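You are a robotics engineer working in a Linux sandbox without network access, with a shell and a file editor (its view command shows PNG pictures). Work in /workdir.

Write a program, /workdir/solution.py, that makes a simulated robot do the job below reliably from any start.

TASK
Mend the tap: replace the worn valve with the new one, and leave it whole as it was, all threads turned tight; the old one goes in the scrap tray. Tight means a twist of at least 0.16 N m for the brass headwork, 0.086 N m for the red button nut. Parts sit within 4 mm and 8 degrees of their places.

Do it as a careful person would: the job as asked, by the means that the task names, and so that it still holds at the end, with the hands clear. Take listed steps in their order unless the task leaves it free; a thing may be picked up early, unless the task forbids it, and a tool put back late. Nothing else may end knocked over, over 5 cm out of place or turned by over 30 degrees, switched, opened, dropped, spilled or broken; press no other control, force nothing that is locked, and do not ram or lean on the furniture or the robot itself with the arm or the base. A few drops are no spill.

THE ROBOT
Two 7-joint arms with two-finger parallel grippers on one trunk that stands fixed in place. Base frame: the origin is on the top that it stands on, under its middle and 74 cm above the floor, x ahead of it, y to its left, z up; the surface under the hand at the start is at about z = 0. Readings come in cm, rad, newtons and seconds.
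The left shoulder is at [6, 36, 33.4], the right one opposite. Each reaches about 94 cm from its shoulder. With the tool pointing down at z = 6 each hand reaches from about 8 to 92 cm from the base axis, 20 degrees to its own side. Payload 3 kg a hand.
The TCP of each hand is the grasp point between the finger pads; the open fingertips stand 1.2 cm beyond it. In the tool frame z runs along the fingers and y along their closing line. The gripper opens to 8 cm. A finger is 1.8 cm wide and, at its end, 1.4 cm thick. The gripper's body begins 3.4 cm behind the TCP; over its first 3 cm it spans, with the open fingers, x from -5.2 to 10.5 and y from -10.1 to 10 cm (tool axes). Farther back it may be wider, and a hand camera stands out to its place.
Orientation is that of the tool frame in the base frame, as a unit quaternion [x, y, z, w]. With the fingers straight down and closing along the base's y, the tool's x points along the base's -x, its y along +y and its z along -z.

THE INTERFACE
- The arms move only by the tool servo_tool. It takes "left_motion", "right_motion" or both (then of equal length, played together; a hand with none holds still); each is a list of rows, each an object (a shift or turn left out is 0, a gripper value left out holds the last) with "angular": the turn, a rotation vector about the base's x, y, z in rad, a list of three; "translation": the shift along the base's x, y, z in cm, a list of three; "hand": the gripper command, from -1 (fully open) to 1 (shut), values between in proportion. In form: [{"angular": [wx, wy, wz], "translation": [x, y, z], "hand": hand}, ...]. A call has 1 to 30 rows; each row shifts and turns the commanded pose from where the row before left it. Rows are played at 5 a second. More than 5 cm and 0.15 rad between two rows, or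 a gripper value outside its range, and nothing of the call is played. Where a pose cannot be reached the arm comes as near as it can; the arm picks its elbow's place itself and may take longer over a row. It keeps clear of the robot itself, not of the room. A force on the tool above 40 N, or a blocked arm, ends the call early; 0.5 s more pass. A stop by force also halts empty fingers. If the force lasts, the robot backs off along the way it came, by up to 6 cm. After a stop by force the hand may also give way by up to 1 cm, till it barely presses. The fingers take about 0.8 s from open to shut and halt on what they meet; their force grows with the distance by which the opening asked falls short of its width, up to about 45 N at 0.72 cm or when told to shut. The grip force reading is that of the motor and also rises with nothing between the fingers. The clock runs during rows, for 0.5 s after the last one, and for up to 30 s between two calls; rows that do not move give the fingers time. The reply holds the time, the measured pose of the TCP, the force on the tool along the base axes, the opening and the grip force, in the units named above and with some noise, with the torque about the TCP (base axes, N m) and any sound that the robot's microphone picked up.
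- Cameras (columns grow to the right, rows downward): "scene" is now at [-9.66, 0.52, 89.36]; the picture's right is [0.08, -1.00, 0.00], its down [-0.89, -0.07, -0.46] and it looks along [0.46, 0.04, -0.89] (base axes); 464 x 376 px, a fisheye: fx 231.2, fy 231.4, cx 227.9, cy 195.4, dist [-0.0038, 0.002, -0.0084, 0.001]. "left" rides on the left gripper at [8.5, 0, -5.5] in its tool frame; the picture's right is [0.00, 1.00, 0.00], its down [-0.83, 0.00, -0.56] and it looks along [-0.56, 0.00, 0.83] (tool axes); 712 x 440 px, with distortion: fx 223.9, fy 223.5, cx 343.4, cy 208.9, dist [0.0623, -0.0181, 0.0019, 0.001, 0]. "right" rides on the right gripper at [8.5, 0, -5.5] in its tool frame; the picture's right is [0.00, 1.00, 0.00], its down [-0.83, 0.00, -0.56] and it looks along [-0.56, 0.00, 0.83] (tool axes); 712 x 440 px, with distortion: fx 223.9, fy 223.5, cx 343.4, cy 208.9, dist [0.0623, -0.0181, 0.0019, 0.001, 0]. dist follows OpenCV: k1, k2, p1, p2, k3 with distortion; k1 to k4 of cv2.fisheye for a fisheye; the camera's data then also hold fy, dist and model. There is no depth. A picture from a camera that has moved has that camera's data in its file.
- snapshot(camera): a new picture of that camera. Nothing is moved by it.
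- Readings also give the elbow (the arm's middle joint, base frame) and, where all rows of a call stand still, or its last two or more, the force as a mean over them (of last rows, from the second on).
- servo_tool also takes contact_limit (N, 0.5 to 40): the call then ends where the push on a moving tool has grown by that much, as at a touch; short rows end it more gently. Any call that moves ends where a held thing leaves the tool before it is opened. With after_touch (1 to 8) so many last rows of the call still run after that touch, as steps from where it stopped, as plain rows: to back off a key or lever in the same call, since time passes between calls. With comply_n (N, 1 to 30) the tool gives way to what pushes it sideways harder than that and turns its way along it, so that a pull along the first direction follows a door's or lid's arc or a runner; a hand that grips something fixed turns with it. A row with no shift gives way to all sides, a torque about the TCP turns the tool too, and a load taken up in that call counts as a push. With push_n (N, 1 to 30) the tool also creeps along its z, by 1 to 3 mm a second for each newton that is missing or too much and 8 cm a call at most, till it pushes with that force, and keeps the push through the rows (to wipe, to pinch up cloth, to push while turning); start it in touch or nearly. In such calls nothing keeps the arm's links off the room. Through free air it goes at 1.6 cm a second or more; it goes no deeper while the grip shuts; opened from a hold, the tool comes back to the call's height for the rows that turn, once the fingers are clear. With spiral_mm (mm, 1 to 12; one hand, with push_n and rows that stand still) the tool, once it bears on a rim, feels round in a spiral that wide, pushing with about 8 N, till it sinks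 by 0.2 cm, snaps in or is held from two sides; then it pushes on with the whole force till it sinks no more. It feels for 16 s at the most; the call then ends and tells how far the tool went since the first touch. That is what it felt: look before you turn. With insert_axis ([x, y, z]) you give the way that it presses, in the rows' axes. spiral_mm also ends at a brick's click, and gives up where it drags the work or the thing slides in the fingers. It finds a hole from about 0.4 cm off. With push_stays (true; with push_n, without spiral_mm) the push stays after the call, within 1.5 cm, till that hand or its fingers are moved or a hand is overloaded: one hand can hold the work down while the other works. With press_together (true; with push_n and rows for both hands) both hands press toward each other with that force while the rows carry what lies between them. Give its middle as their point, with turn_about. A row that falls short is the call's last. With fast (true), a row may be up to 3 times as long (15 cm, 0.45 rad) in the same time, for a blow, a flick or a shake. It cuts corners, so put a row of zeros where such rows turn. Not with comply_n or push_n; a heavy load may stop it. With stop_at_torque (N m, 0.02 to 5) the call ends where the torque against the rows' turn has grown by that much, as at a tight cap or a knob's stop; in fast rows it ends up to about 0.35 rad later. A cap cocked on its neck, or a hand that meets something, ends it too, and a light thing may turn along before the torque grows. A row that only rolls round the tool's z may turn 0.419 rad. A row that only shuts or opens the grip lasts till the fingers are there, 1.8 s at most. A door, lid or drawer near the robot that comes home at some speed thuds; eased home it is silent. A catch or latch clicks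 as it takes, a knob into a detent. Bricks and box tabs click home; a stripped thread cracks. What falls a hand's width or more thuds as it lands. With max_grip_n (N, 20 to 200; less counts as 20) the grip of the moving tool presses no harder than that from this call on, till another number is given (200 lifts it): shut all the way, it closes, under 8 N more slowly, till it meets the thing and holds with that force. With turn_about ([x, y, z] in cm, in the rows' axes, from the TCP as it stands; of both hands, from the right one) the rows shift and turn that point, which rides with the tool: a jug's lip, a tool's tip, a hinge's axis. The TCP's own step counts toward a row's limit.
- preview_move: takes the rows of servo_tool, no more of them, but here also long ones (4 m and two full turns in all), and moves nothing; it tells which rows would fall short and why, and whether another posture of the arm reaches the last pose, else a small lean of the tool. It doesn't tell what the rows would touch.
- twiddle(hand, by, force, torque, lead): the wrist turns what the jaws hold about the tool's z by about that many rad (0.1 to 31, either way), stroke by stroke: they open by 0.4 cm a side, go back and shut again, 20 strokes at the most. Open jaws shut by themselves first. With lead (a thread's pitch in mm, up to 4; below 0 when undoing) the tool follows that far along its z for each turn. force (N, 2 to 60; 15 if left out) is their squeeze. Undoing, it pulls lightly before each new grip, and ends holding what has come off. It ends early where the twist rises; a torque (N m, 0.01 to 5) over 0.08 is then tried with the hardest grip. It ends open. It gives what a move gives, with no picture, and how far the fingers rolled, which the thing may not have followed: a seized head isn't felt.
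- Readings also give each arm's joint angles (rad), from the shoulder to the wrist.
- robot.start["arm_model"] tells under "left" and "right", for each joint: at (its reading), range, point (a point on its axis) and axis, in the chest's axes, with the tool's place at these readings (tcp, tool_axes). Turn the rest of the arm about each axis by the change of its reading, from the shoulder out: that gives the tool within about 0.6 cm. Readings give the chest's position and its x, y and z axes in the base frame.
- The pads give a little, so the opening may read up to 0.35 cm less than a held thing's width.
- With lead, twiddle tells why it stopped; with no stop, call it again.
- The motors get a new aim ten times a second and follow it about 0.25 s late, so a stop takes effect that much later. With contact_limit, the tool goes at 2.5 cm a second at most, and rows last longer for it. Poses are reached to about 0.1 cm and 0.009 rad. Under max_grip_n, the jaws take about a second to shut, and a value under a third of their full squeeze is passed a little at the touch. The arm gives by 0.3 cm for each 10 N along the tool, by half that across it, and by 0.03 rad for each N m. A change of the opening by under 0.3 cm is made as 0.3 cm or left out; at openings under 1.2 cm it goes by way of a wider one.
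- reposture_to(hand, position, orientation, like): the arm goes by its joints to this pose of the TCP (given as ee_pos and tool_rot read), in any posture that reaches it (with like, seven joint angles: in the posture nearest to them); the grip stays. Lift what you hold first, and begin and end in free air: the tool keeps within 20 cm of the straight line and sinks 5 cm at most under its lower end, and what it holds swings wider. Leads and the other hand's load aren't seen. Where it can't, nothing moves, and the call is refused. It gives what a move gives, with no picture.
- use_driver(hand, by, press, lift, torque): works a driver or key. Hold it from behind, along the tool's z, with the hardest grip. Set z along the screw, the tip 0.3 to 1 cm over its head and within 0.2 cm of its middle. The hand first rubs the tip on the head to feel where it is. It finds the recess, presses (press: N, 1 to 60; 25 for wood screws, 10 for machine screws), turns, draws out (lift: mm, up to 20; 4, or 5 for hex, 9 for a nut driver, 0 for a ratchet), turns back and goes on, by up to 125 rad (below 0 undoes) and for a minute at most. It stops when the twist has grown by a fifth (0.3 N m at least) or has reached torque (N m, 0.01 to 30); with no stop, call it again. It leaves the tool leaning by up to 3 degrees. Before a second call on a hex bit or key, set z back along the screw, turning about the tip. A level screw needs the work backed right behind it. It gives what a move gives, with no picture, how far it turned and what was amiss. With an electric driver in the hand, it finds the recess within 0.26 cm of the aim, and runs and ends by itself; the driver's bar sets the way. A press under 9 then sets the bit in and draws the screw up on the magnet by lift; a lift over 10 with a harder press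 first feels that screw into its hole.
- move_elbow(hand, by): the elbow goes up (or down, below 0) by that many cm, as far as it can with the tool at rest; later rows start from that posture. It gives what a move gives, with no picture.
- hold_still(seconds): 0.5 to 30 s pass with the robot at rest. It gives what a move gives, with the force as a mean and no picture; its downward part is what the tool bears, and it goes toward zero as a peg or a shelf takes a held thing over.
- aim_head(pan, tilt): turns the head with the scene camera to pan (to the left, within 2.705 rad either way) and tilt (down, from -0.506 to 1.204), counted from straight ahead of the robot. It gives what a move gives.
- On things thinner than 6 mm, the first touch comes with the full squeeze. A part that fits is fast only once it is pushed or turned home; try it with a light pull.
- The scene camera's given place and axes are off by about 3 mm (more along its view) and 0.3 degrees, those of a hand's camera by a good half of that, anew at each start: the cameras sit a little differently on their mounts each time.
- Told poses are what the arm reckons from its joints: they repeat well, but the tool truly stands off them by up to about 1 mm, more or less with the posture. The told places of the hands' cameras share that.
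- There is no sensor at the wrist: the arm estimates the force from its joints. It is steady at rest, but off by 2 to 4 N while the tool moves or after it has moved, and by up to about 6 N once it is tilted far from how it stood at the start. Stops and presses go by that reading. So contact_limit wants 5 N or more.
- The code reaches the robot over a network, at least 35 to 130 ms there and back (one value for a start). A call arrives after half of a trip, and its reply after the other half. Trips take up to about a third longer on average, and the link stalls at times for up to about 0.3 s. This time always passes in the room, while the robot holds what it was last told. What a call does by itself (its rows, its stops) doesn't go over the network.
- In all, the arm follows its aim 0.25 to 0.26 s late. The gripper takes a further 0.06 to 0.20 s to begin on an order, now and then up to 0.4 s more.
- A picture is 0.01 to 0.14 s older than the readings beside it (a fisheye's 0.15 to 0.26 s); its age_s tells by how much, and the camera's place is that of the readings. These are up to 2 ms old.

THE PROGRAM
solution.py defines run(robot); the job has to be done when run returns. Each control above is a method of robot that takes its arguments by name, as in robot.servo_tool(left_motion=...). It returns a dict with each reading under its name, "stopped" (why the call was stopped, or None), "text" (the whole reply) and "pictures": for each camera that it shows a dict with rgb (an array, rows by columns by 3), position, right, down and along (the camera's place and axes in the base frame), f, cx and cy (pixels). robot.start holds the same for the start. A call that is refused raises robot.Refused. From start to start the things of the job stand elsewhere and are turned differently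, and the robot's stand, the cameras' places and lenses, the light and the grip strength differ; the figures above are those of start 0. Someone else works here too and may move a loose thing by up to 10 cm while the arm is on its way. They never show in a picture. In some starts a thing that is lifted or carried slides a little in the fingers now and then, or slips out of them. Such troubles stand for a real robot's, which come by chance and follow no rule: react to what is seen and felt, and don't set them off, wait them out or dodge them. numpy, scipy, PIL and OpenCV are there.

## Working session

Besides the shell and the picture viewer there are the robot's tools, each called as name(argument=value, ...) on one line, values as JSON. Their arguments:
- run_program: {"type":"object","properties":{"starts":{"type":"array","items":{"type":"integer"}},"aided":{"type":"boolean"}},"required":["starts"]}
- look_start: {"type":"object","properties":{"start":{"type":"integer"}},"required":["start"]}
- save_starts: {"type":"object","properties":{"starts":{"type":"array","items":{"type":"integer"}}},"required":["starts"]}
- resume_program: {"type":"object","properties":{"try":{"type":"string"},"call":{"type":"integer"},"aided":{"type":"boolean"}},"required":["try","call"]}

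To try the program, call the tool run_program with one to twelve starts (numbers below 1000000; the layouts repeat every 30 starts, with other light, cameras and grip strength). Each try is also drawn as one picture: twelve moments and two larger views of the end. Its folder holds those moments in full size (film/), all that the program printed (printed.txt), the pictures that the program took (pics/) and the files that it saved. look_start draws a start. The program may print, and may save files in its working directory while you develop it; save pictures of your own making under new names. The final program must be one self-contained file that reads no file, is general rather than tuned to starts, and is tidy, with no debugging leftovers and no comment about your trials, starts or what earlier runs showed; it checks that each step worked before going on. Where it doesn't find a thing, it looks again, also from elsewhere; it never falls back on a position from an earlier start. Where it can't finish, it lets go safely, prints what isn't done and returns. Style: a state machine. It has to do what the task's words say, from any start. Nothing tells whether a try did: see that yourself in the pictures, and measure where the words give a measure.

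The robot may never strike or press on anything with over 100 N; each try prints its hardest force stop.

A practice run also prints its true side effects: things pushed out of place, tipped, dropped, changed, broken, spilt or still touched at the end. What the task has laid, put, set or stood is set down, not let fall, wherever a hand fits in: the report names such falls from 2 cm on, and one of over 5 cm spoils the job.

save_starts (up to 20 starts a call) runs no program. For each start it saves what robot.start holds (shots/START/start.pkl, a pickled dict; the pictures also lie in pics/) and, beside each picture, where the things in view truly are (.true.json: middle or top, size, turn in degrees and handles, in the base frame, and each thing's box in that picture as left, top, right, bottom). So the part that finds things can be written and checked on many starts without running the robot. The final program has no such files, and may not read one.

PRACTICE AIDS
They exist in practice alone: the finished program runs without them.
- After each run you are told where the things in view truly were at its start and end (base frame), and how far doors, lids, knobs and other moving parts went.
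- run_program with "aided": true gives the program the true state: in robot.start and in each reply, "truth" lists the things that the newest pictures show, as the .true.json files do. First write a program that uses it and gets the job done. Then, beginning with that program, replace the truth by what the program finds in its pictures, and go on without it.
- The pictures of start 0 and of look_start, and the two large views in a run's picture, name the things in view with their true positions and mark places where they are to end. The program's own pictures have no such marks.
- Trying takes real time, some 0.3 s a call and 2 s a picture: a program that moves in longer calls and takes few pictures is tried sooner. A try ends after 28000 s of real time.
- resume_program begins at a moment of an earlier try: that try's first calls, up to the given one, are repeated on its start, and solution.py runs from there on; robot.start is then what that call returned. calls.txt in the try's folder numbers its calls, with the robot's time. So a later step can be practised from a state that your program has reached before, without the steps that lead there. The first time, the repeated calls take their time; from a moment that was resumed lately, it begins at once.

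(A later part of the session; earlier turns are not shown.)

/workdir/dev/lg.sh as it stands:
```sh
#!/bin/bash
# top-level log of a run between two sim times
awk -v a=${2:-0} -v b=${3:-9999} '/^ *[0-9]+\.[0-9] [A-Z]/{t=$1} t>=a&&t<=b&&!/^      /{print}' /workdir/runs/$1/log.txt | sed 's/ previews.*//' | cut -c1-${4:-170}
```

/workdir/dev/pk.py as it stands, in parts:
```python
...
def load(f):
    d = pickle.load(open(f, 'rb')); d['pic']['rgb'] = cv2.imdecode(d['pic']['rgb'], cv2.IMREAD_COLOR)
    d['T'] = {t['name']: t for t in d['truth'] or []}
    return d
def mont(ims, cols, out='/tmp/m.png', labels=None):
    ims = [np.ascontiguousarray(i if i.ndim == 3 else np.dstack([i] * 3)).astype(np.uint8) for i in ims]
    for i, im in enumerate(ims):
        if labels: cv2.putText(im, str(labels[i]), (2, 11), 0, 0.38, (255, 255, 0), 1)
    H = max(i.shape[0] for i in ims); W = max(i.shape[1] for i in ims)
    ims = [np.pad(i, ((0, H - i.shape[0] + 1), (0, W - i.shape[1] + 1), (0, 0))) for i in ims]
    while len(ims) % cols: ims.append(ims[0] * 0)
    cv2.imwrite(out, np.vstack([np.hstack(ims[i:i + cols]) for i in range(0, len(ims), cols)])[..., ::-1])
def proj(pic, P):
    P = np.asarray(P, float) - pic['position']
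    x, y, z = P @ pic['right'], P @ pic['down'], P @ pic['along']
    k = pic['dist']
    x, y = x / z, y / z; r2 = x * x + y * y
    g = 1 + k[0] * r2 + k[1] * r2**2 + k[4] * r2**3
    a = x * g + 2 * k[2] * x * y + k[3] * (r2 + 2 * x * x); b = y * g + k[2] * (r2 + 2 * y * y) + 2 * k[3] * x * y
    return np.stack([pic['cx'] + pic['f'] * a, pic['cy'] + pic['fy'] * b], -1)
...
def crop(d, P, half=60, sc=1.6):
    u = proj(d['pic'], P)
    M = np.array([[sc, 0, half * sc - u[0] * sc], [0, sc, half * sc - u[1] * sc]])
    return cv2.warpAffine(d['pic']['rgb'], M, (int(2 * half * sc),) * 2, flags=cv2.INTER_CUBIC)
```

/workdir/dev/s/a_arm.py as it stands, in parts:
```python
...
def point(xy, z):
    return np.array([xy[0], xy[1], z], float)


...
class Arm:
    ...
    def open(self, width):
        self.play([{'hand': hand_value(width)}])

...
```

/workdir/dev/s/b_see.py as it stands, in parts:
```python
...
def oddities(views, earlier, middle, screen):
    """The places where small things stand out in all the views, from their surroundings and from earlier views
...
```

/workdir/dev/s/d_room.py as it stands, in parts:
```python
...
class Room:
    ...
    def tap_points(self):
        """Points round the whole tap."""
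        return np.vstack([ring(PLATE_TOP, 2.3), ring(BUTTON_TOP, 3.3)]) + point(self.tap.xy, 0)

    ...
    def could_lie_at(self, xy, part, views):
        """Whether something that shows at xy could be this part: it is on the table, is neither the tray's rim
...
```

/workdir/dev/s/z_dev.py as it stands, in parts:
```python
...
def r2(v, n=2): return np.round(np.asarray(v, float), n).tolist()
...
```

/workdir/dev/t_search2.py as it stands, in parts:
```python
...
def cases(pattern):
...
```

```bash
cd /workdir; grep -n "locate" runs/033_start62/log.txt | head -12; ls runs/033_start62 | head -50; dev/lg.sh 033_start62 840 2000 150 | head -70
```

```text
6:      locate PLATE [24.25, 8.81, 2.3] yaw 154 tilt 0 score 0.51
7:      locate BOARD [27.18, 41.68, 0.9] yaw 90 tilt 0 score 0.56
8:      locate BOARD [27.11, 41.61, 0.9] yaw 90 tilt 0 score 0.56
9:      locate TUB [58.59, 17.1, 9.0] yaw 0 tilt 0 score 0.47
10:      locate TUB [58.44, 17.2, 9.0] yaw 0 tilt 0 score 0.47
11:      locate LEAFLET [39.83, 55.8, 0.0] yaw -2 tilt 0 score 0.40
12:      locate LEAFLET [39.84, 55.8, 0.0] yaw -2 tilt 0 score 0.40
20:      locate BOARD [27.18, 41.68, 0.9] yaw 90 tilt 0 score 0.56
21:      locate BOARD [27.11, 41.61, 0.9] yaw 90 tilt 0 score 0.55
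22:      locate TUB [58.35, 17.1, 9.0] yaw 0 tilt 0 score 0.47
23:      locate TUB [58.45, 17.2, 9.0] yaw 0 tilt 0 score 0.47
24:      locate LEAFLET [39.86, 55.85, 0.0] yaw -2 tilt 0 score 0.40
001_survey_nut.pk
002_survey_nut.pk
003_survey_nut.pk
004_aim_nut.pk
005_aim_nut.pk
006_aim_nut.pk
007_aim_nut.pk
008_take_handle.pk
009_find_handle.pk
010_find_handle.pk
011_find_handle.pk
012_find_handle.pk
013_find_handle.pk
014_find_handle.pk
015_find_handle.pk
016_find_handle.pk
017_find_handle.pk
018_find_handle.pk
019_find_handle.pk
020_find_handle.pk
021_find_handle.pk
022_find_handle.pk
023_find_collar.pk
024_find_collar.pk
025_find_collar.pk
026_find_collar.pk
027_set_down_valve.pk
028_find_valve.pk
029_find_valve.pk
030_find_valve.pk
031_find_headwork.pk
032_fit_headwork.pk
033_tighten_headwork_headwork.pk
034_tighten_headwork_headwork.pk
035_find_cover.pk
036_find_collar.pk
037_find_collar.pk
038_find_handle.pk
039_find_handle.pk
040_find_handle.pk
041_find_handle.pk
042_find_handle.pk
043_find_handle.pk
044_find_handle.pk
045_find_handle.pk
046_find_handle.pk
047_find_handle.pk
048_find_handle.pk
049_find_handle.pk
050_find_handle.pk
 844.9 FIND cross handle
   TROUBLE in first_in_reach : the hand cannot get there
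   examine [2.9, -27.7] -> None | true [45.5, 19.9, 0.7] yaw -41.0 tilt 0
   TROUBLE in first_in_reach : the hand cannot get there
   examine [9.6, -43.9] -> None | true [45.5, 19.9, 0.7] yaw -41.0 tilt 0
   first_in_reach [7.4, -23.28, 8.68] yaw 1.24 lean -0.60
   examine [5.9, -27.5] -> None | true [45.5, 19.9, 0.7] yaw -41.0 tilt 0
   first_in_reach [1.66, -23.68, 8.68] yaw 1.63 lean -0.60
   TROUBLE in first_in_reach : the hand cannot get there
   examine [1.9, -28.2] -> [3.32, -27.65, 0.65] yaw 11 tilt 180 score 0.47 | true [45.5, 19.9, 0.7] yaw -41.0 tilt 0
   TROUBLE in first_in_reach : the hand cannot get there
   examine [-12.2, -32.3] -> None | true [45.5, 19.9, 0.7] yaw -41.0 tilt 0
   first_in_reach [25.23, 7.29, 12.6] yaw 2.02 lean 0.00
   examine [27.8, 1.9] -> None | true [45.5, 19.9, 0.7] yaw -41.0 tilt 0
   first_in_reach [30.53, 14.28, 12.6] yaw 1.63 lean 0.00
   first_in_reach [30.88, 8.67, 11.1] yaw 0.06 lean 0.00
   first_in_reach [30.88, 8.67, 11.4] yaw 3.20 lean 0.00
   examine [30.9, 8.3] -> None | true [45.5, 19.9, 0.7] yaw -41.0 tilt 0
   first_in_reach [24.25, 8.34, 12.6] yaw 2.81 lean 0.00
   first_in_reach [30.96, 9.38, 12.6] yaw 0.84 lean 0.00
   TROUBLE in first_in_reach : the hand cannot get there
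   examine [29.9, 6.4] -> None | true [45.5, 19.9, 0.7] yaw -41.0 tilt 0
   TROUBLE in first_in_reach : the hand cannot get there
   examine [-7.5, -29.9] -> None | true [45.5, 19.9, 0.7] yaw -41.0 tilt 0
1051.9 PICK cross handle
   TROUBLE in first_in_reach : the hand cannot get there
   TROUBLE in pick : the hand cannot get there
1078.8 RECOVER cross handle
1095.3 FIND cross handle
   first_in_reach [3.08, -23.14, 8.68] yaw 1.63 lean -0.60
   examine [3.3, -27.6] -> None | true [45.5, 19.9, 0.7] yaw -41.0 tilt 0
   TROUBLE in first_in_reach : the hand cannot get there
   examine [9.4, -43.7] -> None | true [45.5, 19.9, 0.7] yaw -41.0 tilt 0
   first_in_reach [7.31, -23.26, 8.68] yaw 1.24 lean -0.60
   examine [5.8, -27.5] -> None | true [45.5, 19.9, 0.7] yaw -41.0 tilt 0
   first_in_reach [31.76, 6.23, 14.18] yaw 0.84 lean 0.00
   examine [27.8, 1.8] -> None | true [45.5, 19.9, 0.7] yaw -41.0 tilt 0
   first_in_reach [1.59, -23.66, 8.68] yaw 1.63 lean -0.60
   TROUBLE in first_in_reach : the hand cannot get there
   examine [1.8, -28.2] -> [3.32, -27.63, 0.65] yaw 11 tilt 180 score 0.43 | true [45.5, 19.9, 0.7] yaw -41.0 tilt 0
   first_in_reach [30.66, 14.46, 12.6] yaw 1.62 lean 0.00
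   examine [31.0, 8.5] -> None | true [45.5, 19.9, 0.7] yaw -41.0 tilt 0
   first_in_reach [-9.53, -25.85, 8.68] yaw 2.01 lean -0.60
   examine [-7.6, -29.9] -> None | true [45.5, 19.9, 0.7] yaw -41.0 tilt 0
   first_in_reach [11.74, 18.05, 8.65] yaw 2.02 lean 0.00
   examine [14.3, 12.6] -> None | true [45.5, 19.9, 0.7] yaw -41.0 tilt 0
   first_in_reach [9.18, 17.25, 8.65] yaw 2.02 lean 0.00
   examine [11.8, 11.8] -> None | true [45.5, 19.9, 0.7] yaw -41.0 tilt 0
1271.8 FETCH cross handle
   TROUBLE in first_in_reach : the hand cannot get there
   TROUBLE in fetch : the hand cannot get there
1306.5 RECOVER cross handle
1340.5 FIND cross handle
   first_in_reach [3.09, -23.12, 8.68] yaw 1.62 lean -0.60
   TROUBLE in first_in_reach : the hand cannot get there
   examine [3.3, -27.6] -> [3.41, -27.65, 0.65] yaw 10 tilt 180 score 0.42 | true [45.5, 19.9, 0.7] yaw -41.0 tilt 0
1364.2 FETCH cross handle
   TROUBLE in first_in_reach : the hand cannot get there
   TROUBLE in fetch : the hand cannot get there
1400.6 RECOVER cross handle
1434.5 FIND cross handle
   first_in_reach [3.16, -23.14, 8.68] yaw 1.62 lean -0.60
   TROUBLE in first_in_reach : the hand cannot get there
   examine [3.4, -27.7] -> [3.45, -27.64, 0.65] yaw 11 tilt 180 score 0.39 | true [45.5, 19.9, 0.7] yaw -41.0 tilt 0
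1457.6 FETCH cross handle
   TROUBLE in first_in_reach : the hand cannot get there
   TROUBLE in fetch : the hand cannot get there
1493.9 RECOVER cross handle
1527.9 FIND cross handle
   first_in_reach [3.22, -23.12, 8.68] yaw 1.62 lean -0.60
```

```bash
cd /workdir; cat dev/t_search2.py; cat dev/pk.py
```

```text
exec(open('/workdir/dev/t_search.py').read().split("def one")[0])
import os
def prep(job):
    run,sv,fs,later=job
    ds=[load(f) for f in fs]; err=ds[0]['error']; key=fs[0].split('_')[-1][:-3]; part=PARTS[key]
    views=[View(d['pic'],err) for d in ds]; earlier=[View(load(f)['pic'],err) for f in sv]
    room=Room(); room.tap=Place(*ds[0]['tap']); room.see_rest(earlier); room.see_tray(earlier,[35,0],45); room.see_tray(views,room.tray.xy,18)
    K=ds[-1]['known']; t=K.get(TRUE[key] if key!='valve' else 'worn valve')
    if not t or t['centre'][2]>5: return None
    loose={k:K[TRUE[k]]['centre'] for k in PARTS if k!=key and TRUE[k] in K and K[TRUE[k]]['centre'][2]<5}
    return dict(run=run,key=key,t=t,loose=loose,err=err,pics=[v.picture for v in views],old=[v.picture for v in earlier],
                room={k:(getattr(room,k) and vars(getattr(room,k))) for k in ('tap','tray','board','tub','leaflet')},edges=(room.far_edge,room.right_edge))
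def cases(pattern):
    f='/tmp/cases_%s.pk'%pattern.strip('*')
    if not os.path.exists(f):
        jobs=[j for run in sorted(glob.glob(R+pattern)) for j in tours(run.split('/')[-1])]
        with Pool(2) as p: pickle.dump([c for c in p.map(prep,jobs) if c],open(f,'wb'))
    for c in pickle.load(open(f,'rb')):
        room=Room()
        for k,v in c['room'].items(): setattr(room,k,v and Place(**v))
        room.far_edge,room.right_edge=c['edges']; room.loose={PARTS[k]:Place(np.array(v,float)) for k,v in c['loose'].items()}
        part=PARTS[c['key']]; room.stack=[p for p in room.stack if p not in room.loose and p is not part]
        yield c,room,part,[View(p,c['err']) for p in c['pics']],[View(p,c['err']) for p in c['old']],np.array(c['t']['centre'][:2])
import pickle, cv2, numpy as np, glob
def load(f):
    d = pickle.load(open(f, 'rb')); d['pic']['rgb'] = cv2.imdecode(d['pic']['rgb'], cv2.IMREAD_COLOR)
    d['T'] = {t['name']: t for t in d['truth'] or []}
    return d
def mont(ims, cols, out='/tmp/m.png', labels=None):
    ims = [np.ascontiguousarray(i if i.ndim == 3 else np.dstack([i] * 3)).astype(np.uint8) for i in ims]
    for i, im in enumerate(ims):
        if labels: cv2.putText(im, str(labels[i]), (2, 11), 0, 0.38, (255, 255, 0), 1)
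    H = max(i.shape[0] for i in ims); W = max(i.shape[1] for i in ims)
    ims = [np.pad(i, ((0, H - i.shape[0] + 1), (0, W - i.shape[1] + 1), (0, 0))) for i in ims]
    while len(ims) % cols: ims.append(ims[0] * 0)
    cv2.imwrite(out, np.vstack([np.hstack(ims[i:i + cols]) for i in range(0, len(ims), cols)])[..., ::-1])
def proj(pic, P):
    P = np.asarray(P, float) - pic['position']
    x, y, z = P @ pic['right'], P @ pic['down'], P @ pic['along']
    k = pic['dist']
    x, y = x / z, y / z; r2 = x * x + y * y
    g = 1 + k[0] * r2 + k[1] * r2**2 + k[4] * r2**3
    a = x * g + 2 * k[2] * x * y + k[3] * (r2 + 2 * x * x); b = y * g + k[2] * (r2 + 2 * y * y) + 2 * k[3] * x * y
    return np.stack([pic['cx'] + pic['f'] * a, pic['cy'] + pic['fy'] * b], -1)
FULL = {'nut': 'red button nut', 'handle': 'cross handle', 'collar': 'black spindle collar', 'cover': 'bell cover', 'headwork': 'brass headwork', 'valve': 'new valve', 'worn': 'worn valve'}
def crop(d, P, half=60, sc=1.6):
    u = proj(d['pic'], P)
    M = np.array([[sc, 0, half * sc - u[0] * sc], [0, sc, half * sc - u[1] * sc]])
    return cv2.warpAffine(d['pic']['rgb'], M, (int(2 * half * sc),) * 2, flags=cv2.INTER_CUBIC)
```

```bash
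cd /workdir; cat > /tmp/v1.py <<'E'
exec(open('/workdir/dev/base.py').read())
fs=sorted(glob.glob(R+'033_start62/*.pk'))
ims=[]
for i in (9,10,11,13,14,15):
    d=load(fs[i]); im=d['pic']['rgb'].copy()
    u=proj(d['pic'],[45.5,19.9,0.7]); cv2.circle(im,tuple(int(x) for x in u),14,(0,255,0),1); ims.append(im)
mont(ims,2,labels=[fs[i][-22:] for i in (9,10,11,13,14,15)])
E
python3 /tmp/v1.py
```

```text
(no output)
```

View /tmp/m.png

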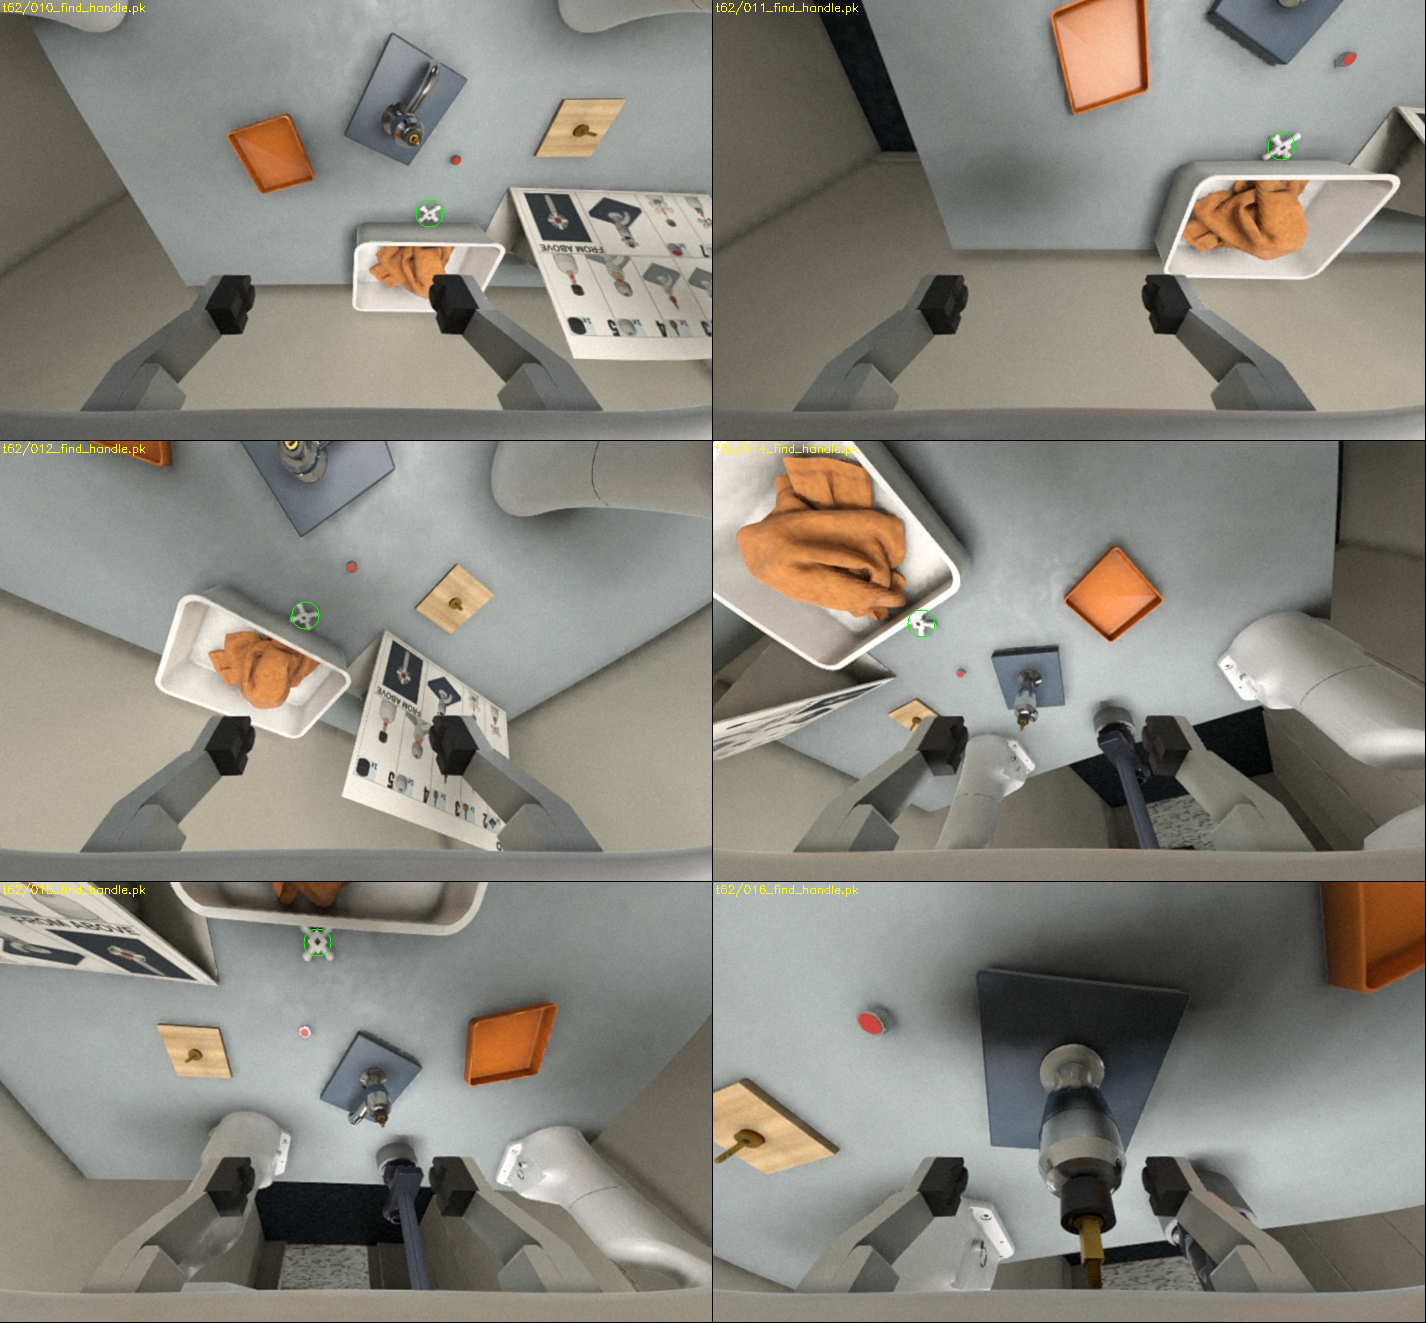

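```bash
cd /workdir; cat dev/t_search.py | head -30; cat > /tmp/v2.py <<'E'
exec(open('/workdir/dev/t_search2.py').read())
for c,room,part,views,earlier,t in cases('033*'):
    sp=oddities(views,earlier,point(t+[3,3],0.6),room.tap_points())
    print(c['run'],c['key'],r2(t,1),[(r2(s,1),int(room.could_lie_at(s,part,views))) for s in sp[:5]])
E
python3 /tmp/v2.py 2>&1 | cut -c1-220
```

```text
exec(open('/workdir/dev/base.py').read())
import pickle
from multiprocessing import Pool
def cam(st): return st.pos+st.rot.apply([8.5,0,-5.5])
def tours(run):
    fs=sorted(glob.glob(R+run+'/*.pk')); pos=[pickle.load(open(f,'rb'))['pic']['position'] for f in fs]; out=[]
    for i in range(3,len(fs)-2):
        if all(np.linalg.norm(pos[i+k]-cam(STATIONS[k]))<1.5 for k in range(3)): out.append((run,fs[:3],fs[i:i+3],fs[i+3:i+12]))
    return out
def one(job):
    run,sv,fs,later=job
    ds=[load(f) for f in fs]; err=ds[0]['error']; key=fs[0].split('_')[-1][:-3]; part=PARTS[key]
    views=[View(d['pic'],err) for d in ds]; earlier=[View(load(f)['pic'],err) for f in sv]
    room=Room(); room.tap=Place(*ds[0]['tap']); room.see_rest(earlier); room.see_tray(earlier,[35,0],45); room.see_tray(views,room.tray.xy,18)
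    K=ds[-1]['known']; order=['nut','handle','collar','cover','headwork','valve']
    for k in order:
        t=K.get(TRUE[k])
        if k!=key and t and t['centre'][2]<5: room.loose[PARTS[k]]=Place(np.array(t['centre'],float)); 
    room.stack=[p for p in room.stack if p not in room.loose and p is not part]
    t=K.get(TRUE[key] if key!='valve' else 'worn valve')
    if not t or t['centre'][2]>5: return None
    true=np.array(t['centre'][:2]); near=true+np.random.default_rng(1).normal(0,5,2)
    rows=[]
    for i,(view,before) in enumerate(zip(views,earlier)):
        spots=[xy for xy in oddities(view,before,point(near,0.6),45) if room.could_lie_at(xy,part,view)]
        for j,xy in enumerate(spots[:8]):
            p=find_part([view],part.shape,xy,room.levels(xy)[-1:],part.shape.span-1,0.1)
            rows.append((p.score-0.003*distance(p.xy,near),i,j,p.score,distance(p.xy,true)))
    rows.sort(reverse=True)
    new=room.likely_places(part,near,views,earlier)
033_start43 valve [29.6, -13.9] [([29.7, -14.0], 1), ([35.4, 20.3], 0), ([35.3, 11.3], 0), ([26.5, 9.7], 1), ([43.9, -16.9], 0)]
033_start60 nut [26.6, 19.4] [([26.7, 19.2], 1), ([27.5, 27.0], 0), ([19.0, 12.0], 1), ([41.7, 42.8], 0), ([42.7, 47.8], 0)]
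033_start60 cover [48.9, -20.0] [([44.5, -26.3], 0), ([49.8, -21.2], 1), ([32.5, -5.8], 0), ([82.6, -14.5], 0), ([82.6, -6.8], 0)]
033_start60 valve [30.6, -8.4] [([31.5, -9.0], 1), ([42.7, -35.7], 0), ([44.4, -26.2], 0), ([32.4, -5.8], 0), ([49.7, -21.3], 0)]
033_start60 cover [53.6, -21.7] [([44.4, -26.3], 0), ([54.8, -21.3], 1), ([31.1, -24.7], 1), ([32.4, -5.5], 0), ([27.3, 26.2], 1)]
033_start60 cover [36.4, -38.3] [([44.5, -26.4], 0), ([31.2, -24.8], 1), ([37.0, -40.6], 1), ([35.7, -36.5], 1), ([32.5, -5.6], 0)]
033_start61 handle [30.4, 7.8] [([30.8, -1.4], 0), ([30.3, 8.0], 1)]
033_start61 valve [25.7, -14.3] [([25.8, -14.5], 1), ([40.0, -23.7], 0), ([38.7, -15.3], 0), ([38.3, -19.5], 1), ([30.7, -1.4], 0)]
033_start61 headwork [35.0, -26.9] [([34.8, -26.5], 1), ([25.8, -14.5], 1), ([38.8, -15.5], 0), ([48.5, -17.7], 0), ([30.8, -1.4], 0)]
033_start62 handle [45.5, 19.9] [([32.6, 22.2], 0), ([46.9, 18.9], 0), ([46.9, 21.1], 0), ([55.2, 16.0], 0)]
033_start62 collar [28.8, 5.2] [([29.0, 5.6], 1), ([32.6, 22.1], 0), ([47.0, 18.6], 0), ([46.8, 21.0], 0), ([44.9, 18.9], 0)]
033_start62 handle [45.5, 19.9] [([27.2, 42.4], 1), ([32.5, 22.1], 0), ([46.7, 20.9], 0), ([46.9, 18.7], 0), ([32.9, -12.5], 1)]
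033_start62 handle [45.5, 19.9] [([27.2, 42.4], 1), ([32.5, 22.1], 0), ([46.9, 18.7], 0), ([46.9, 21.1], 0), ([32.9, -12.5], 1)]
033_start62 handle [45.5, 19.9] [([27.2, 42.4], 1), ([32.6, 22.1], 0), ([46.9, 18.7], 0), ([46.9, 21.1], 0), ([32.9, -12.5], 1)]
033_start62 handle [45.5, 19.9] [([27.2, 42.4], 1), ([32.6, 22.1], 0), ([46.9, 21.1], 0), ([47.0, 18.5], 0), ([32.9, -12.5], 1)]
033_start63 handle [46.5, 0.4] [([38.6, 5.0], 0), ([46.7, 0.5], 1)]
033_start63 headwork [29.1, 6.5] [([28.2, 4.7], 1), ([33.5, -2.1], 0), ([27.6, 30.7], 1), ([38.5, 5.0], 0), ([36.2, -16.5], 1)]
033_start63 headwork [29.2, 6.6] [([28.3, 4.8], 1), ([33.4, -2.0], 0), ([27.7, 30.7], 1), ([38.6, 5.1], 0), ([36.3, -16.5], 1)]
033_start63 headwork [29.2, 6.6] [([28.3, 4.8], 1), ([33.4, -2.0], 0), ([27.7, 30.8], 1), ([38.6, 5.1], 0), ([36.3, -16.5], 1)]
033_start63 headwork [29.2, 6.7] [([28.3, 4.9], 1), ([33.4, -2.0], 0), ([27.7, 30.6], 1), ([38.6, 5.0], 0), ([36.3, -16.6], 1)]
033_start63 headwork [29.5, 7.0] [([28.6, 6.0], 1), ([33.6, -2.0], 0), ([27.7, 30.8], 1), ([38.5, 5.0], 0), ([36.3, -16.4], 1)]
033_start63 headwork [29.5, 7.0] [([28.6, 5.8], 1), ([33.4, -2.0], 0), ([27.7, 30.8], 1), ([38.5, 5.0], 0), ([36.3, -16.4], 1)]
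033_start63 headwork [29.5, 7.0] [([28.6, 5.8], 1), ([33.6, -2.0], 0), ([27.7, 30.8], 1), ([38.5, 5.0], 0), ([36.3, -16.6], 1)]
033_start63 headwork [29.5, 7.0] [([28.6, 5.8], 1), ([33.6, -2.0], 0), ([27.7, 30.8], 1), ([38.5, 5.0], 0), ([36.3, -16.4], 1)]
033_start64 headwork [53.9, -14.6] [([51.6, -14.5], 1), ([46.8, -22.5], 0), ([41.3, -30.8], 0), ([40.5, -14.8], 0), ([27.7, -1.6], 0)]
033_start64 headwork [42.7, -31.5] [([42.8, -30.1], 1), ([46.8, -22.6], 0), ([25.0, -15.7], 1), ([39.6, -31.1], 0), ([39.7, -15.9], 0)]
033_start64 headwork [42.7, -31.5] [([42.8, -30.1], 1), ([46.8, -22.6], 0), ([25.0, -15.7], 1), ([39.6, -31.1], 0), ([40.4, -15.1], 0)]
033_start64 headwork [42.7, -31.5] [([42.8, -30.3], 1), ([46.8, -22.6], 0), ([25.0, -15.7], 1), ([39.3, -15.9], 0), ([27.7, -1.7], 0)]
033_start64 headwork [42.7, -31.5] [([42.8, -30.1], 1), ([46.8, -22.6], 0), ([25.0, -15.7], 1), ([39.6, -31.3], 0), ([39.6, -15.6], 0)]
033_start64 headwork [42.7, -31.5] [([42.8, -30.1], 1), ([46.8, -22.6], 0), ([25.0, -15.7], 1), ([39.4, -31.1], 0), ([39.4, -15.7], 0)]
033_start64 headwork [42.7, -31.5] [([42.8, -30.1], 1), ([46.8, -22.6], 0), ([25.0, -15.7], 1), ([39.6, -31.1], 0), ([40.4, -15.3], 0)]
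033_start65 valve [27.5, -17.7] [([27.6, -17.8], 1), ([51.7, -21.6], 0), ([38.6, 1.6], 1), ([30.6, -4.2], 0), ([41.3, -28.5], 0)]
033_start65 nut [38.3, -9.5] [([27.5, -17.7], 1), ([38.2, -9.6], 1), ([21.9, 37.8], 1)]
033_start66 cover [34.9, 0.4] [([36.1, 1.1], 1), ([26.8, -4.0], 0), ([28.6, 1.8], 0), ([31.8, 10.7], 0), ([19.5, -19.2], 0)]
033_start66 valve [28.2, -24.2] [([29.1, -23.6], 1), ([43.2, -21.7], 0), ([26.8, -4.1], 0), ([36.1, -0.6], 0), ([28.6, 1.6], 0)]
033_start66 valve [29.8, -15.2] [([31.0, -15.3], 1), ([24.9, -27.9], 1), ([26.8, -4.2], 0), ([43.2, -21.7], 0), ([39.0, -15.9], 0)]
033_start66 valve [29.8, -15.2] [([24.9, -27.9], 1), ([31.0, -15.3], 1), ([43.2, -21.7], 0), ([26.8, -4.2], 0), ([39.0, -15.8], 0)]
033_start66 valve [29.8, -15.2] [([24.9, -27.9], 1), ([31.0, -15.3], 1), ([43.2, -21.4], 0), ([26.8, -4.2], 0), ([39.0, -15.8], 0)]
033_start66 valve [29.8, -15.2] [([31.0, -15.3], 1), ([24.9, -27.9], 1), ([43.3, -21.4], 0), ([26.8, -4.2], 0), ([39.0, -15.9], 0)]
033_start66 valve [29.8, -15.2] [([24.9, -27.9], 1), ([31.0, -15.3], 1), ([43.2, -21.7], 0), ([26.8, -4.2], 0), ([39.0, -15.9], 0)]
033_start66 valve [29.8, -15.2] [([24.9, -27.9], 1), ([31.0, -15.3], 1), ([43.2, -21.7], 0), ([27.0, -4.2], 0), ([38.8, -15.9], 0)]
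033_start66 valve [29.8, -15.2] [([25.1, -27.9], 1), ([31.0, -15.3], 1), ([43.2, -21.7], 0), ([27.0, -4.2], 0), ([39.0, -15.9], 0)]
033_start66 valve [29.8, -15.2] [([24.9, -27.9], 1), ([31.0, -15.3], 1), ([43.2, -21.7], 0), ([26.8, -4.2], 0), ([39.0, -15.8], 0)]
```

```bash
cd /workdir; grep -n "INJECTED" runs/033_start64/log.txt; dev/lg.sh 033_start64 0 3000 150 | awk '/INJECTED DROP brass/{c=1} c' | head -75
```

```text
207:   INJECTED DROP brass headwork [40.73, -7.97, 15.92] lean -0.12
421:   INJECTED DROP brass headwork [44.32, -22.58, 15.94] lean -0.38
   INJECTED DROP brass headwork [40.73, -7.97, 15.92] lean -0.12
   TROUBLE in set_down : injected drop
 289.9 RECOVER brass headwork
 299.8 FIND brass headwork
   first_in_reach [34.86, -6.62, 11.35] yaw 2.92 lean 0.00
   examine [40.7, -7.9] -> None | true [53.9, -14.6, 1.3] yaw 81.0 tilt 90 (old)
   first_in_reach [56.5, -11.15, 11.35] yaw 0.60 lean 0.00
   first_in_reach [53.88, -14.65, 11.35] yaw -0.97 lean 0.00
   first_in_reach [53.88, -14.65, 11.35] yaw 2.17 lean 0.00
   examine [51.6, -14.5] -> [53.89, -14.68, 1.3] yaw 351 tilt 90 score 0.48 | true [53.9, -14.6, 1.3] yaw 81.0 tilt 90
 328.5 TAKE worn valve
   feel foot-seat -0.02
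 344.9 SET_DOWN worn valve
   first_in_reach [25.63, -13.79, 3.3] yaw 2.17 lean 0.00
   first_in_reach [24.92, -15.52, 3.3] yaw 2.17 lean 0.00
 365.0 FIND worn valve
   first_in_reach [21.54, -10.56, 10.05] yaw 2.17 lean 0.00
   examine [24.9, -15.5] -> [24.95, -15.55, 2.05] yaw 1 tilt 0 score 0.83 | true [24.9, -15.5, 2.1] yaw -114.0 tilt 0
 372.5 FIND new valve
   first_in_reach [27.47, 38.42, 10.55] yaw 0.60 lean 0.00
   examine [22.5, 35.0] -> [22.75, 34.98, 2.55] yaw 5 tilt 0 score 0.67 | true [22.7, 35.0, 2.6] yaw -89.0 tilt 0
 378.1 PICK new valve
   first_in_reach [22.75, 34.98, 3.8] yaw 0.79 lean 0.00
 388.6 FIT new valve
   TROUBLE in first_in_reach : it found no way there; nothing moved
   TROUBLE in fit : it found no way there; nothing moved
 392.4 RECOVER new valve
   TROUBLE in recover : it found no way there; nothing moved
 396.7 RECOVER new valve
   TROUBLE in recover : it found no way there; nothing moved
 398.4 RECOVER new valve
   TROUBLE in recover : it found no way there; nothing moved
 400.0 RECOVER new valve
   TROUBLE in recover : it found no way there; nothing moved
 401.6 RECOVER new valve
 408.0 SET_DOWN new valve
   first_in_reach [49.66, -29.45, 2.9] yaw 0.78 lean 0.00
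 420.6 FIND new valve
   first_in_reach [53.92, -25.22, 9.65] yaw 0.78 lean 0.00
   examine [49.7, -29.4] -> [49.66, -29.52, 1.65] yaw 4 tilt 0 score 0.76 | true [49.6, -29.5, 1.7] yaw -89.0 tilt 0
 422.9 PICK new valve
   first_in_reach [49.66, -29.52, 2.9] yaw 0.79 lean 0.00
 437.8 FIT new valve
   first_in_reach [30.78, 14.6, 11.0] yaw 2.36 lean 0.00
 449.6 CHECK new valve
   feel foot-seat -0.02
 460.0 FIND brass headwork
   first_in_reach [49.64, -10.45, 11.35] yaw 2.36 lean 0.00
   first_in_reach [53.93, -14.66, 11.35] yaw 0.79 lean 0.00
   first_in_reach [53.93, -14.66, 11.35] yaw -0.78 lean 0.00
   examine [53.9, -14.7] -> [53.89, -14.67, 1.3] yaw 352 tilt 90 score 0.43 | true [53.9, -14.6, 1.3] yaw 81.0 tilt 90
 469.7 PICK brass headwork
   first_in_reach [54.99, -14.81, 1.49] yaw 3.01 lean 0.22
 485.1 SET_DOWN brass headwork
   first_in_reach [48.63, -34.38, 4.56] yaw 1.96 lean -1.25
 506.5 FIND brass headwork
   first_in_reach [46.35, -28.91, 11.35] yaw 1.97 lean 0.00
   examine [48.7, -34.4] -> [48.52, -34.12, 3.35] yaw 171 tilt 0 score 0.60 | true [48.4, -34.1, 3.3] yaw -7.0 tilt 0
 509.5 PICK brass headwork
   first_in_reach [48.52, -34.12, 3.6] yaw 1.96 lean 0.00
 529.5 FIT brass headwork
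   first_in_reach [30.78, 14.6, 12.94] yaw 3.28 lean 0.00
   INJECTED DROP brass headwork [44.32, -22.58, 15.94] lean -0.38
   TROUBLE in fit : injected drop
 537.3 RECOVER brass headwork
 543.5 FIND brass headwork
   first_in_reach [47.12, -17.34, 11.35] yaw 1.07 lean 0.00
   first_in_reach [46.34, -22.77, 11.35] yaw 2.64 lean 0.00
   first_in_reach [46.34, -22.77, 11.35] yaw -0.50 lean 0.00
   examine [44.2, -22.6] -> None | true [42.7, -31.5, 1.0] yaw -7.0 tilt 103
   first_in_reach [19.06, -20.73, 11.39] yaw 1.24 lean -0.30
   examine [18.3, -23.0] -> None | true [42.7, -31.5, 1.0] yaw -7.0 tilt 103
   first_in_reach [18.34, -8.66, 11.75] yaw 1.23 lean 0.00
   examine [16.4, -14.3] -> None | true [42.7, -31.5, 1.0] yaw -7.0 tilt 103 (old)
   first_in_reach [36.74, 13.1, 13.65] yaw 1.23 lean 0.00
```

```bash
cd /workdir; grep -n "INJECTED" runs/033_start63/log.txt; dev/lg.sh 033_start63 0 3000 150 | awk '/INJECTED DROP brass/{c=1} c' | head -70
```

```text
113:   INJECTED DROP cross handle [33.29, -1.42, 17.98] lean -0.07
344:   INJECTED DROP brass headwork [25.61, 2.04, 15.98] lean -0.35
   INJECTED DROP brass headwork [25.61, 2.04, 15.98] lean -0.35
   TROUBLE in fit : injected drop
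 435.6 RECOVER brass headwork
 441.7 FIND brass headwork
   first_in_reach [19.61, 1.23, 11.35] yaw 3.27 lean 0.00
   examine [25.6, 2.0] -> None | true [29.1, 6.5, 3.3] yaw -31.0 tilt 103
   first_in_reach [33.19, 7.91, 13.65] yaw 0.60 lean 0.00
   first_in_reach [29.13, 6.53, 13.65] yaw 2.17 lean 0.00
   first_in_reach [29.13, 6.53, 13.65] yaw 3.74 lean 0.00
   examine [28.2, 4.5] -> [29.16, 6.53, 3.3] yaw 51 tilt 103 score 0.50 | true [29.1, 6.5, 3.3] yaw -31.0 tilt 103
   first_in_reach [21.73, 29.53, 11.35] yaw 3.35 lean 0.00
   examine [27.6, 30.8] -> None | true [29.1, 6.5, 3.3] yaw -31.0 tilt 103
 475.9 PICK brass headwork
   TROUBLE in first_in_reach : the hand cannot get there
   TROUBLE in pick : the hand cannot get there
 486.5 RECOVER brass headwork
 490.4 FIND brass headwork
   first_in_reach [23.29, 5.33, 13.65] yaw 3.34 lean 0.00
   first_in_reach [29.14, 6.56, 13.65] yaw 1.77 lean 0.00
   first_in_reach [29.14, 6.56, 13.65] yaw 0.20 lean 0.00
   examine [29.2, 6.5] -> [29.13, 6.54, 3.3] yaw 51 tilt 103 score 0.51 | true [29.1, 6.5, 3.3] yaw -31.0 tilt 103
 500.4 FETCH brass headwork
   first_in_reach [29.13, 6.54, 1.6] yaw 2.09 lean 0.45
   TROUBLE in fetch : stopped in row 14 (right hand): the force on the tool passed its limit at 40 N (the readings are from after the stop); the comma
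 511.8 RECOVER brass headwork
 519.9 FIND brass headwork
   first_in_reach [26.15, 11.75, 13.65] yaw 2.09 lean 0.00
   first_in_reach [29.26, 6.6, 13.65] yaw 3.66 lean 0.00
   first_in_reach [29.26, 6.6, 13.65] yaw 0.52 lean 0.00
   examine [29.1, 6.5] -> [29.22, 6.63, 3.3] yaw 50 tilt 103 score 0.47 | true [29.2, 6.6, 3.3] yaw -32.0 tilt 103
 531.0 FETCH brass headwork
   first_in_reach [29.22, 6.63, 1.54] yaw 2.09 lean 0.30
   TROUBLE in fetch : stopped in row 14 (right hand): the force on the tool changed by as much as was asked; the commanded pose now lies on the row's 
 542.4 RECOVER brass headwork
 549.9 FIND brass headwork
   first_in_reach [26.24, 11.83, 13.65] yaw 2.09 lean 0.00
   first_in_reach [29.23, 6.64, 13.65] yaw 3.66 lean 0.00
   first_in_reach [29.23, 6.64, 13.65] yaw 0.52 lean 0.00
   examine [29.2, 6.6] -> [29.22, 6.64, 3.3] yaw 50 tilt 103 score 0.47 | true [29.2, 6.6, 3.3] yaw -32.0 tilt 103
 562.1 FETCH brass headwork
   first_in_reach [29.22, 6.64, 1.54] yaw 2.09 lean 0.30
   TROUBLE in fetch : stopped in row 14 (right hand): the force on the tool changed by as much as was asked; the commanded pose now lies on the row's 
 573.8 RECOVER brass headwork
 581.5 FIND brass headwork
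   first_in_reach [26.2, 11.82, 13.65] yaw 2.10 lean 0.00
   first_in_reach [29.28, 6.64, 13.65] yaw 0.53 lean 0.00
   first_in_reach [29.28, 6.64, 13.65] yaw 3.67 lean 0.00
   examine [29.2, 6.6] -> None | true [29.2, 6.6, 3.3] yaw -32.0 tilt 104
   first_in_reach [33.33, 8.23, 13.65] yaw 0.60 lean 0.00
   first_in_reach [29.23, 6.64, 13.65] yaw 2.17 lean 0.00
   first_in_reach [29.23, 6.64, 13.65] yaw 3.74 lean 0.00
   examine [28.4, 4.8] -> None | true [29.2, 6.6, 3.3] yaw -32.0 tilt 104
   first_in_reach [21.87, 29.37, 11.35] yaw 3.35 lean 0.00
   examine [27.7, 30.6] -> None | true [29.2, 6.6, 3.3] yaw -32.0 tilt 104
 626.6 FETCH brass headwork
   first_in_reach [28.38, 4.84, 1.33] yaw 1.57 lean 0.00
   TROUBLE in fetch : stopped in row 14 (right hand): the force on the tool changed by as much as was asked; the commanded pose now lies on the row's 
 637.2 RECOVER brass headwork
 645.2 FIND brass headwork
   first_in_reach [28.4, 10.84, 13.65] yaw 1.57 lean 0.00
   first_in_reach [29.33, 6.64, 13.65] yaw -0.00 lean 0.00
   first_in_reach [29.33, 6.64, 13.65] yaw 3.14 lean 0.00
   examine [28.4, 4.8] -> None | true [29.2, 6.6, 3.3] yaw -32.0 tilt 104
   first_in_reach [33.29, 8.19, 13.65] yaw 0.60 lean 0.00
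   first_in_reach [29.27, 6.69, 13.65] yaw 2.17 lean 0.00
   first_in_reach [29.27, 6.69, 13.65] yaw 3.74 lean 0.00
   examine [28.3, 4.8] -> None | true [29.2, 6.6, 3.3] yaw -32.0 tilt 104
   first_in_reach [21.67, 29.33, 11.35] yaw 3.35 lean 0.00
   examine [27.5, 30.6] -> None | true [29.2, 6.6, 3.3] yaw -32.0 tilt 104
 688.9 FETCH brass headwork
```

```bash
cd /workdir; grep -n "locate" runs/033_start63/log.txt | tail -4 | head -4; grep -n "locate" runs/033_start63/log.txt | head -7;  ls runs/033_start63 | grep find_headwork | head -12; dev/lg.sh 033_start64 537 900 150 | head -40; cat > /tmp/v1.py <<'E'
exec(open('/workdir/dev/base.py').read())
ims=[]
fs=sorted(glob.glob(R+'033_start63/*find_headwork.pk'))
for i in (5,6,7): ims.append(crop(load(fs[i]),[29.1,6.5,3.3],130,1.7))
fs=sorted(glob.glob(R+'033_start64/*find_headwork.pk'))
for i in (14,15,16): ims.append(crop(load(fs[i]),[42.7,-31.5,1.0],130,1.7))
mont(ims,3)
E
python3 /tmp/v1.py
```

```text
613:      locate TRAY [34.36, -16.88, 2.5] yaw 81 tilt 0 score 0.57
645:      locate TRAY [34.33, -16.92, 2.5] yaw 80 tilt 0 score 0.58
686:      locate TRAY [34.38, -16.9, 2.5] yaw 81 tilt 0 score 0.58
724:      locate TRAY [34.34, -16.89, 2.5] yaw 81 tilt 0 score 0.58
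6:      locate PLATE [25.52, 16.02, 2.3] yaw 252 tilt 0 score 0.59
7:      locate BOARD [32.18, 37.17, 0.9] yaw 89 tilt 0 score 0.68
8:      locate BOARD [32.11, 37.1, 0.9] yaw 89 tilt 0 score 0.68
9:      locate TUB [63.6, 13.6, 9.0] yaw 0 tilt 0 score 0.34
10:      locate TUB [63.7, 12.2, 9.0] yaw 0 tilt 0 score 0.38
11:      locate LEAFLET [44.28, 51.0, 0.0] yaw 0 tilt 0 score 0.53
12:      locate LEAFLET [44.29, 51.01, 0.0] yaw 0 tilt 0 score 0.53
019_find_headwork.pk
020_find_headwork.pk
021_find_headwork.pk
022_find_headwork.pk
023_find_headwork.pk
024_find_headwork.pk
025_find_headwork.pk
026_find_headwork.pk
027_find_headwork.pk
028_find_headwork.pk
029_find_headwork.pk
030_find_headwork.pk
 537.3 RECOVER brass headwork
 543.5 FIND brass headwork
   first_in_reach [47.12, -17.34, 11.35] yaw 1.07 lean 0.00
   first_in_reach [46.34, -22.77, 11.35] yaw 2.64 lean 0.00
   first_in_reach [46.34, -22.77, 11.35] yaw -0.50 lean 0.00
   examine [44.2, -22.6] -> None | true [42.7, -31.5, 1.0] yaw -7.0 tilt 103
   first_in_reach [19.06, -20.73, 11.39] yaw 1.24 lean -0.30
   examine [18.3, -23.0] -> None | true [42.7, -31.5, 1.0] yaw -7.0 tilt 103
   first_in_reach [18.34, -8.66, 11.75] yaw 1.23 lean 0.00
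   examine [16.4, -14.3] -> None | true [42.7, -31.5, 1.0] yaw -7.0 tilt 103 (old)
   first_in_reach [36.74, 13.1, 13.65] yaw 1.23 lean 0.00
   examine [34.8, 7.4] -> None | true [42.7, -31.5, 1.0] yaw -7.0 tilt 103 (old)
   first_in_reach [40.74, 22.22, 13.65] yaw 1.23 lean 0.00
   examine [38.8, 16.6] -> None | true [42.7, -31.5, 1.0] yaw -7.0 tilt 103 (old)
   first_in_reach [7.29, -23.66, 9.95] yaw 1.23 lean -0.60
   examine [5.8, -27.9] -> None | true [42.7, -31.5, 1.0] yaw -7.0 tilt 103
   TROUBLE in first_in_reach : the hand cannot get there
   examine [11.4, -41.8] -> None | true [42.7, -31.5, 1.0] yaw -7.0 tilt 103
   first_in_reach [1.84, -23.89, 9.95] yaw 1.63 lean -0.60
   examine [2.1, -28.4] -> None | true [42.7, -31.5, 1.0] yaw -7.0 tilt 103 (old)
   TROUBLE in find : it is nowhere to be seen
 654.0 RECOVER brass headwork
 661.7 FIND brass headwork
   first_in_reach [27.69, 38.75, 12.25] yaw 0.60 lean 0.00
   examine [22.7, 35.4] -> None | true [42.7, -31.5, 1.0] yaw -7.0 tilt 103 (old)
 676.6 FETCH brass headwork
   first_in_reach [22.74, 35.36, 2.23] yaw 0.79 lean 0.00
   TROUBLE in fetch : it is not between the fingers
 688.4 RECOVER brass headwork
 696.7 FIND brass headwork
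   first_in_reach [27.01, 39.57, 12.25] yaw 0.78 lean 0.00
   examine [22.7, 35.4] -> None | true [42.7, -31.5, 1.0] yaw -7.0 tilt 103 (old)
   first_in_reach [27.65, 38.87, 12.25] yaw 0.60 lean 0.00
   examine [22.7, 35.5] -> None | true [42.7, -31.5, 1.0] yaw -7.0 tilt 103 (old)
 716.7 FETCH brass headwork
   first_in_reach [22.7, 35.48, 2.23] yaw 0.79 lean 0.00
   TROUBLE in fetch : it is not between the fingers
 729.8 RECOVER brass headwork
 738.1 FIND brass headwork
   first_in_reach [26.96, 39.71, 12.25] yaw 0.78 lean 0.00
```

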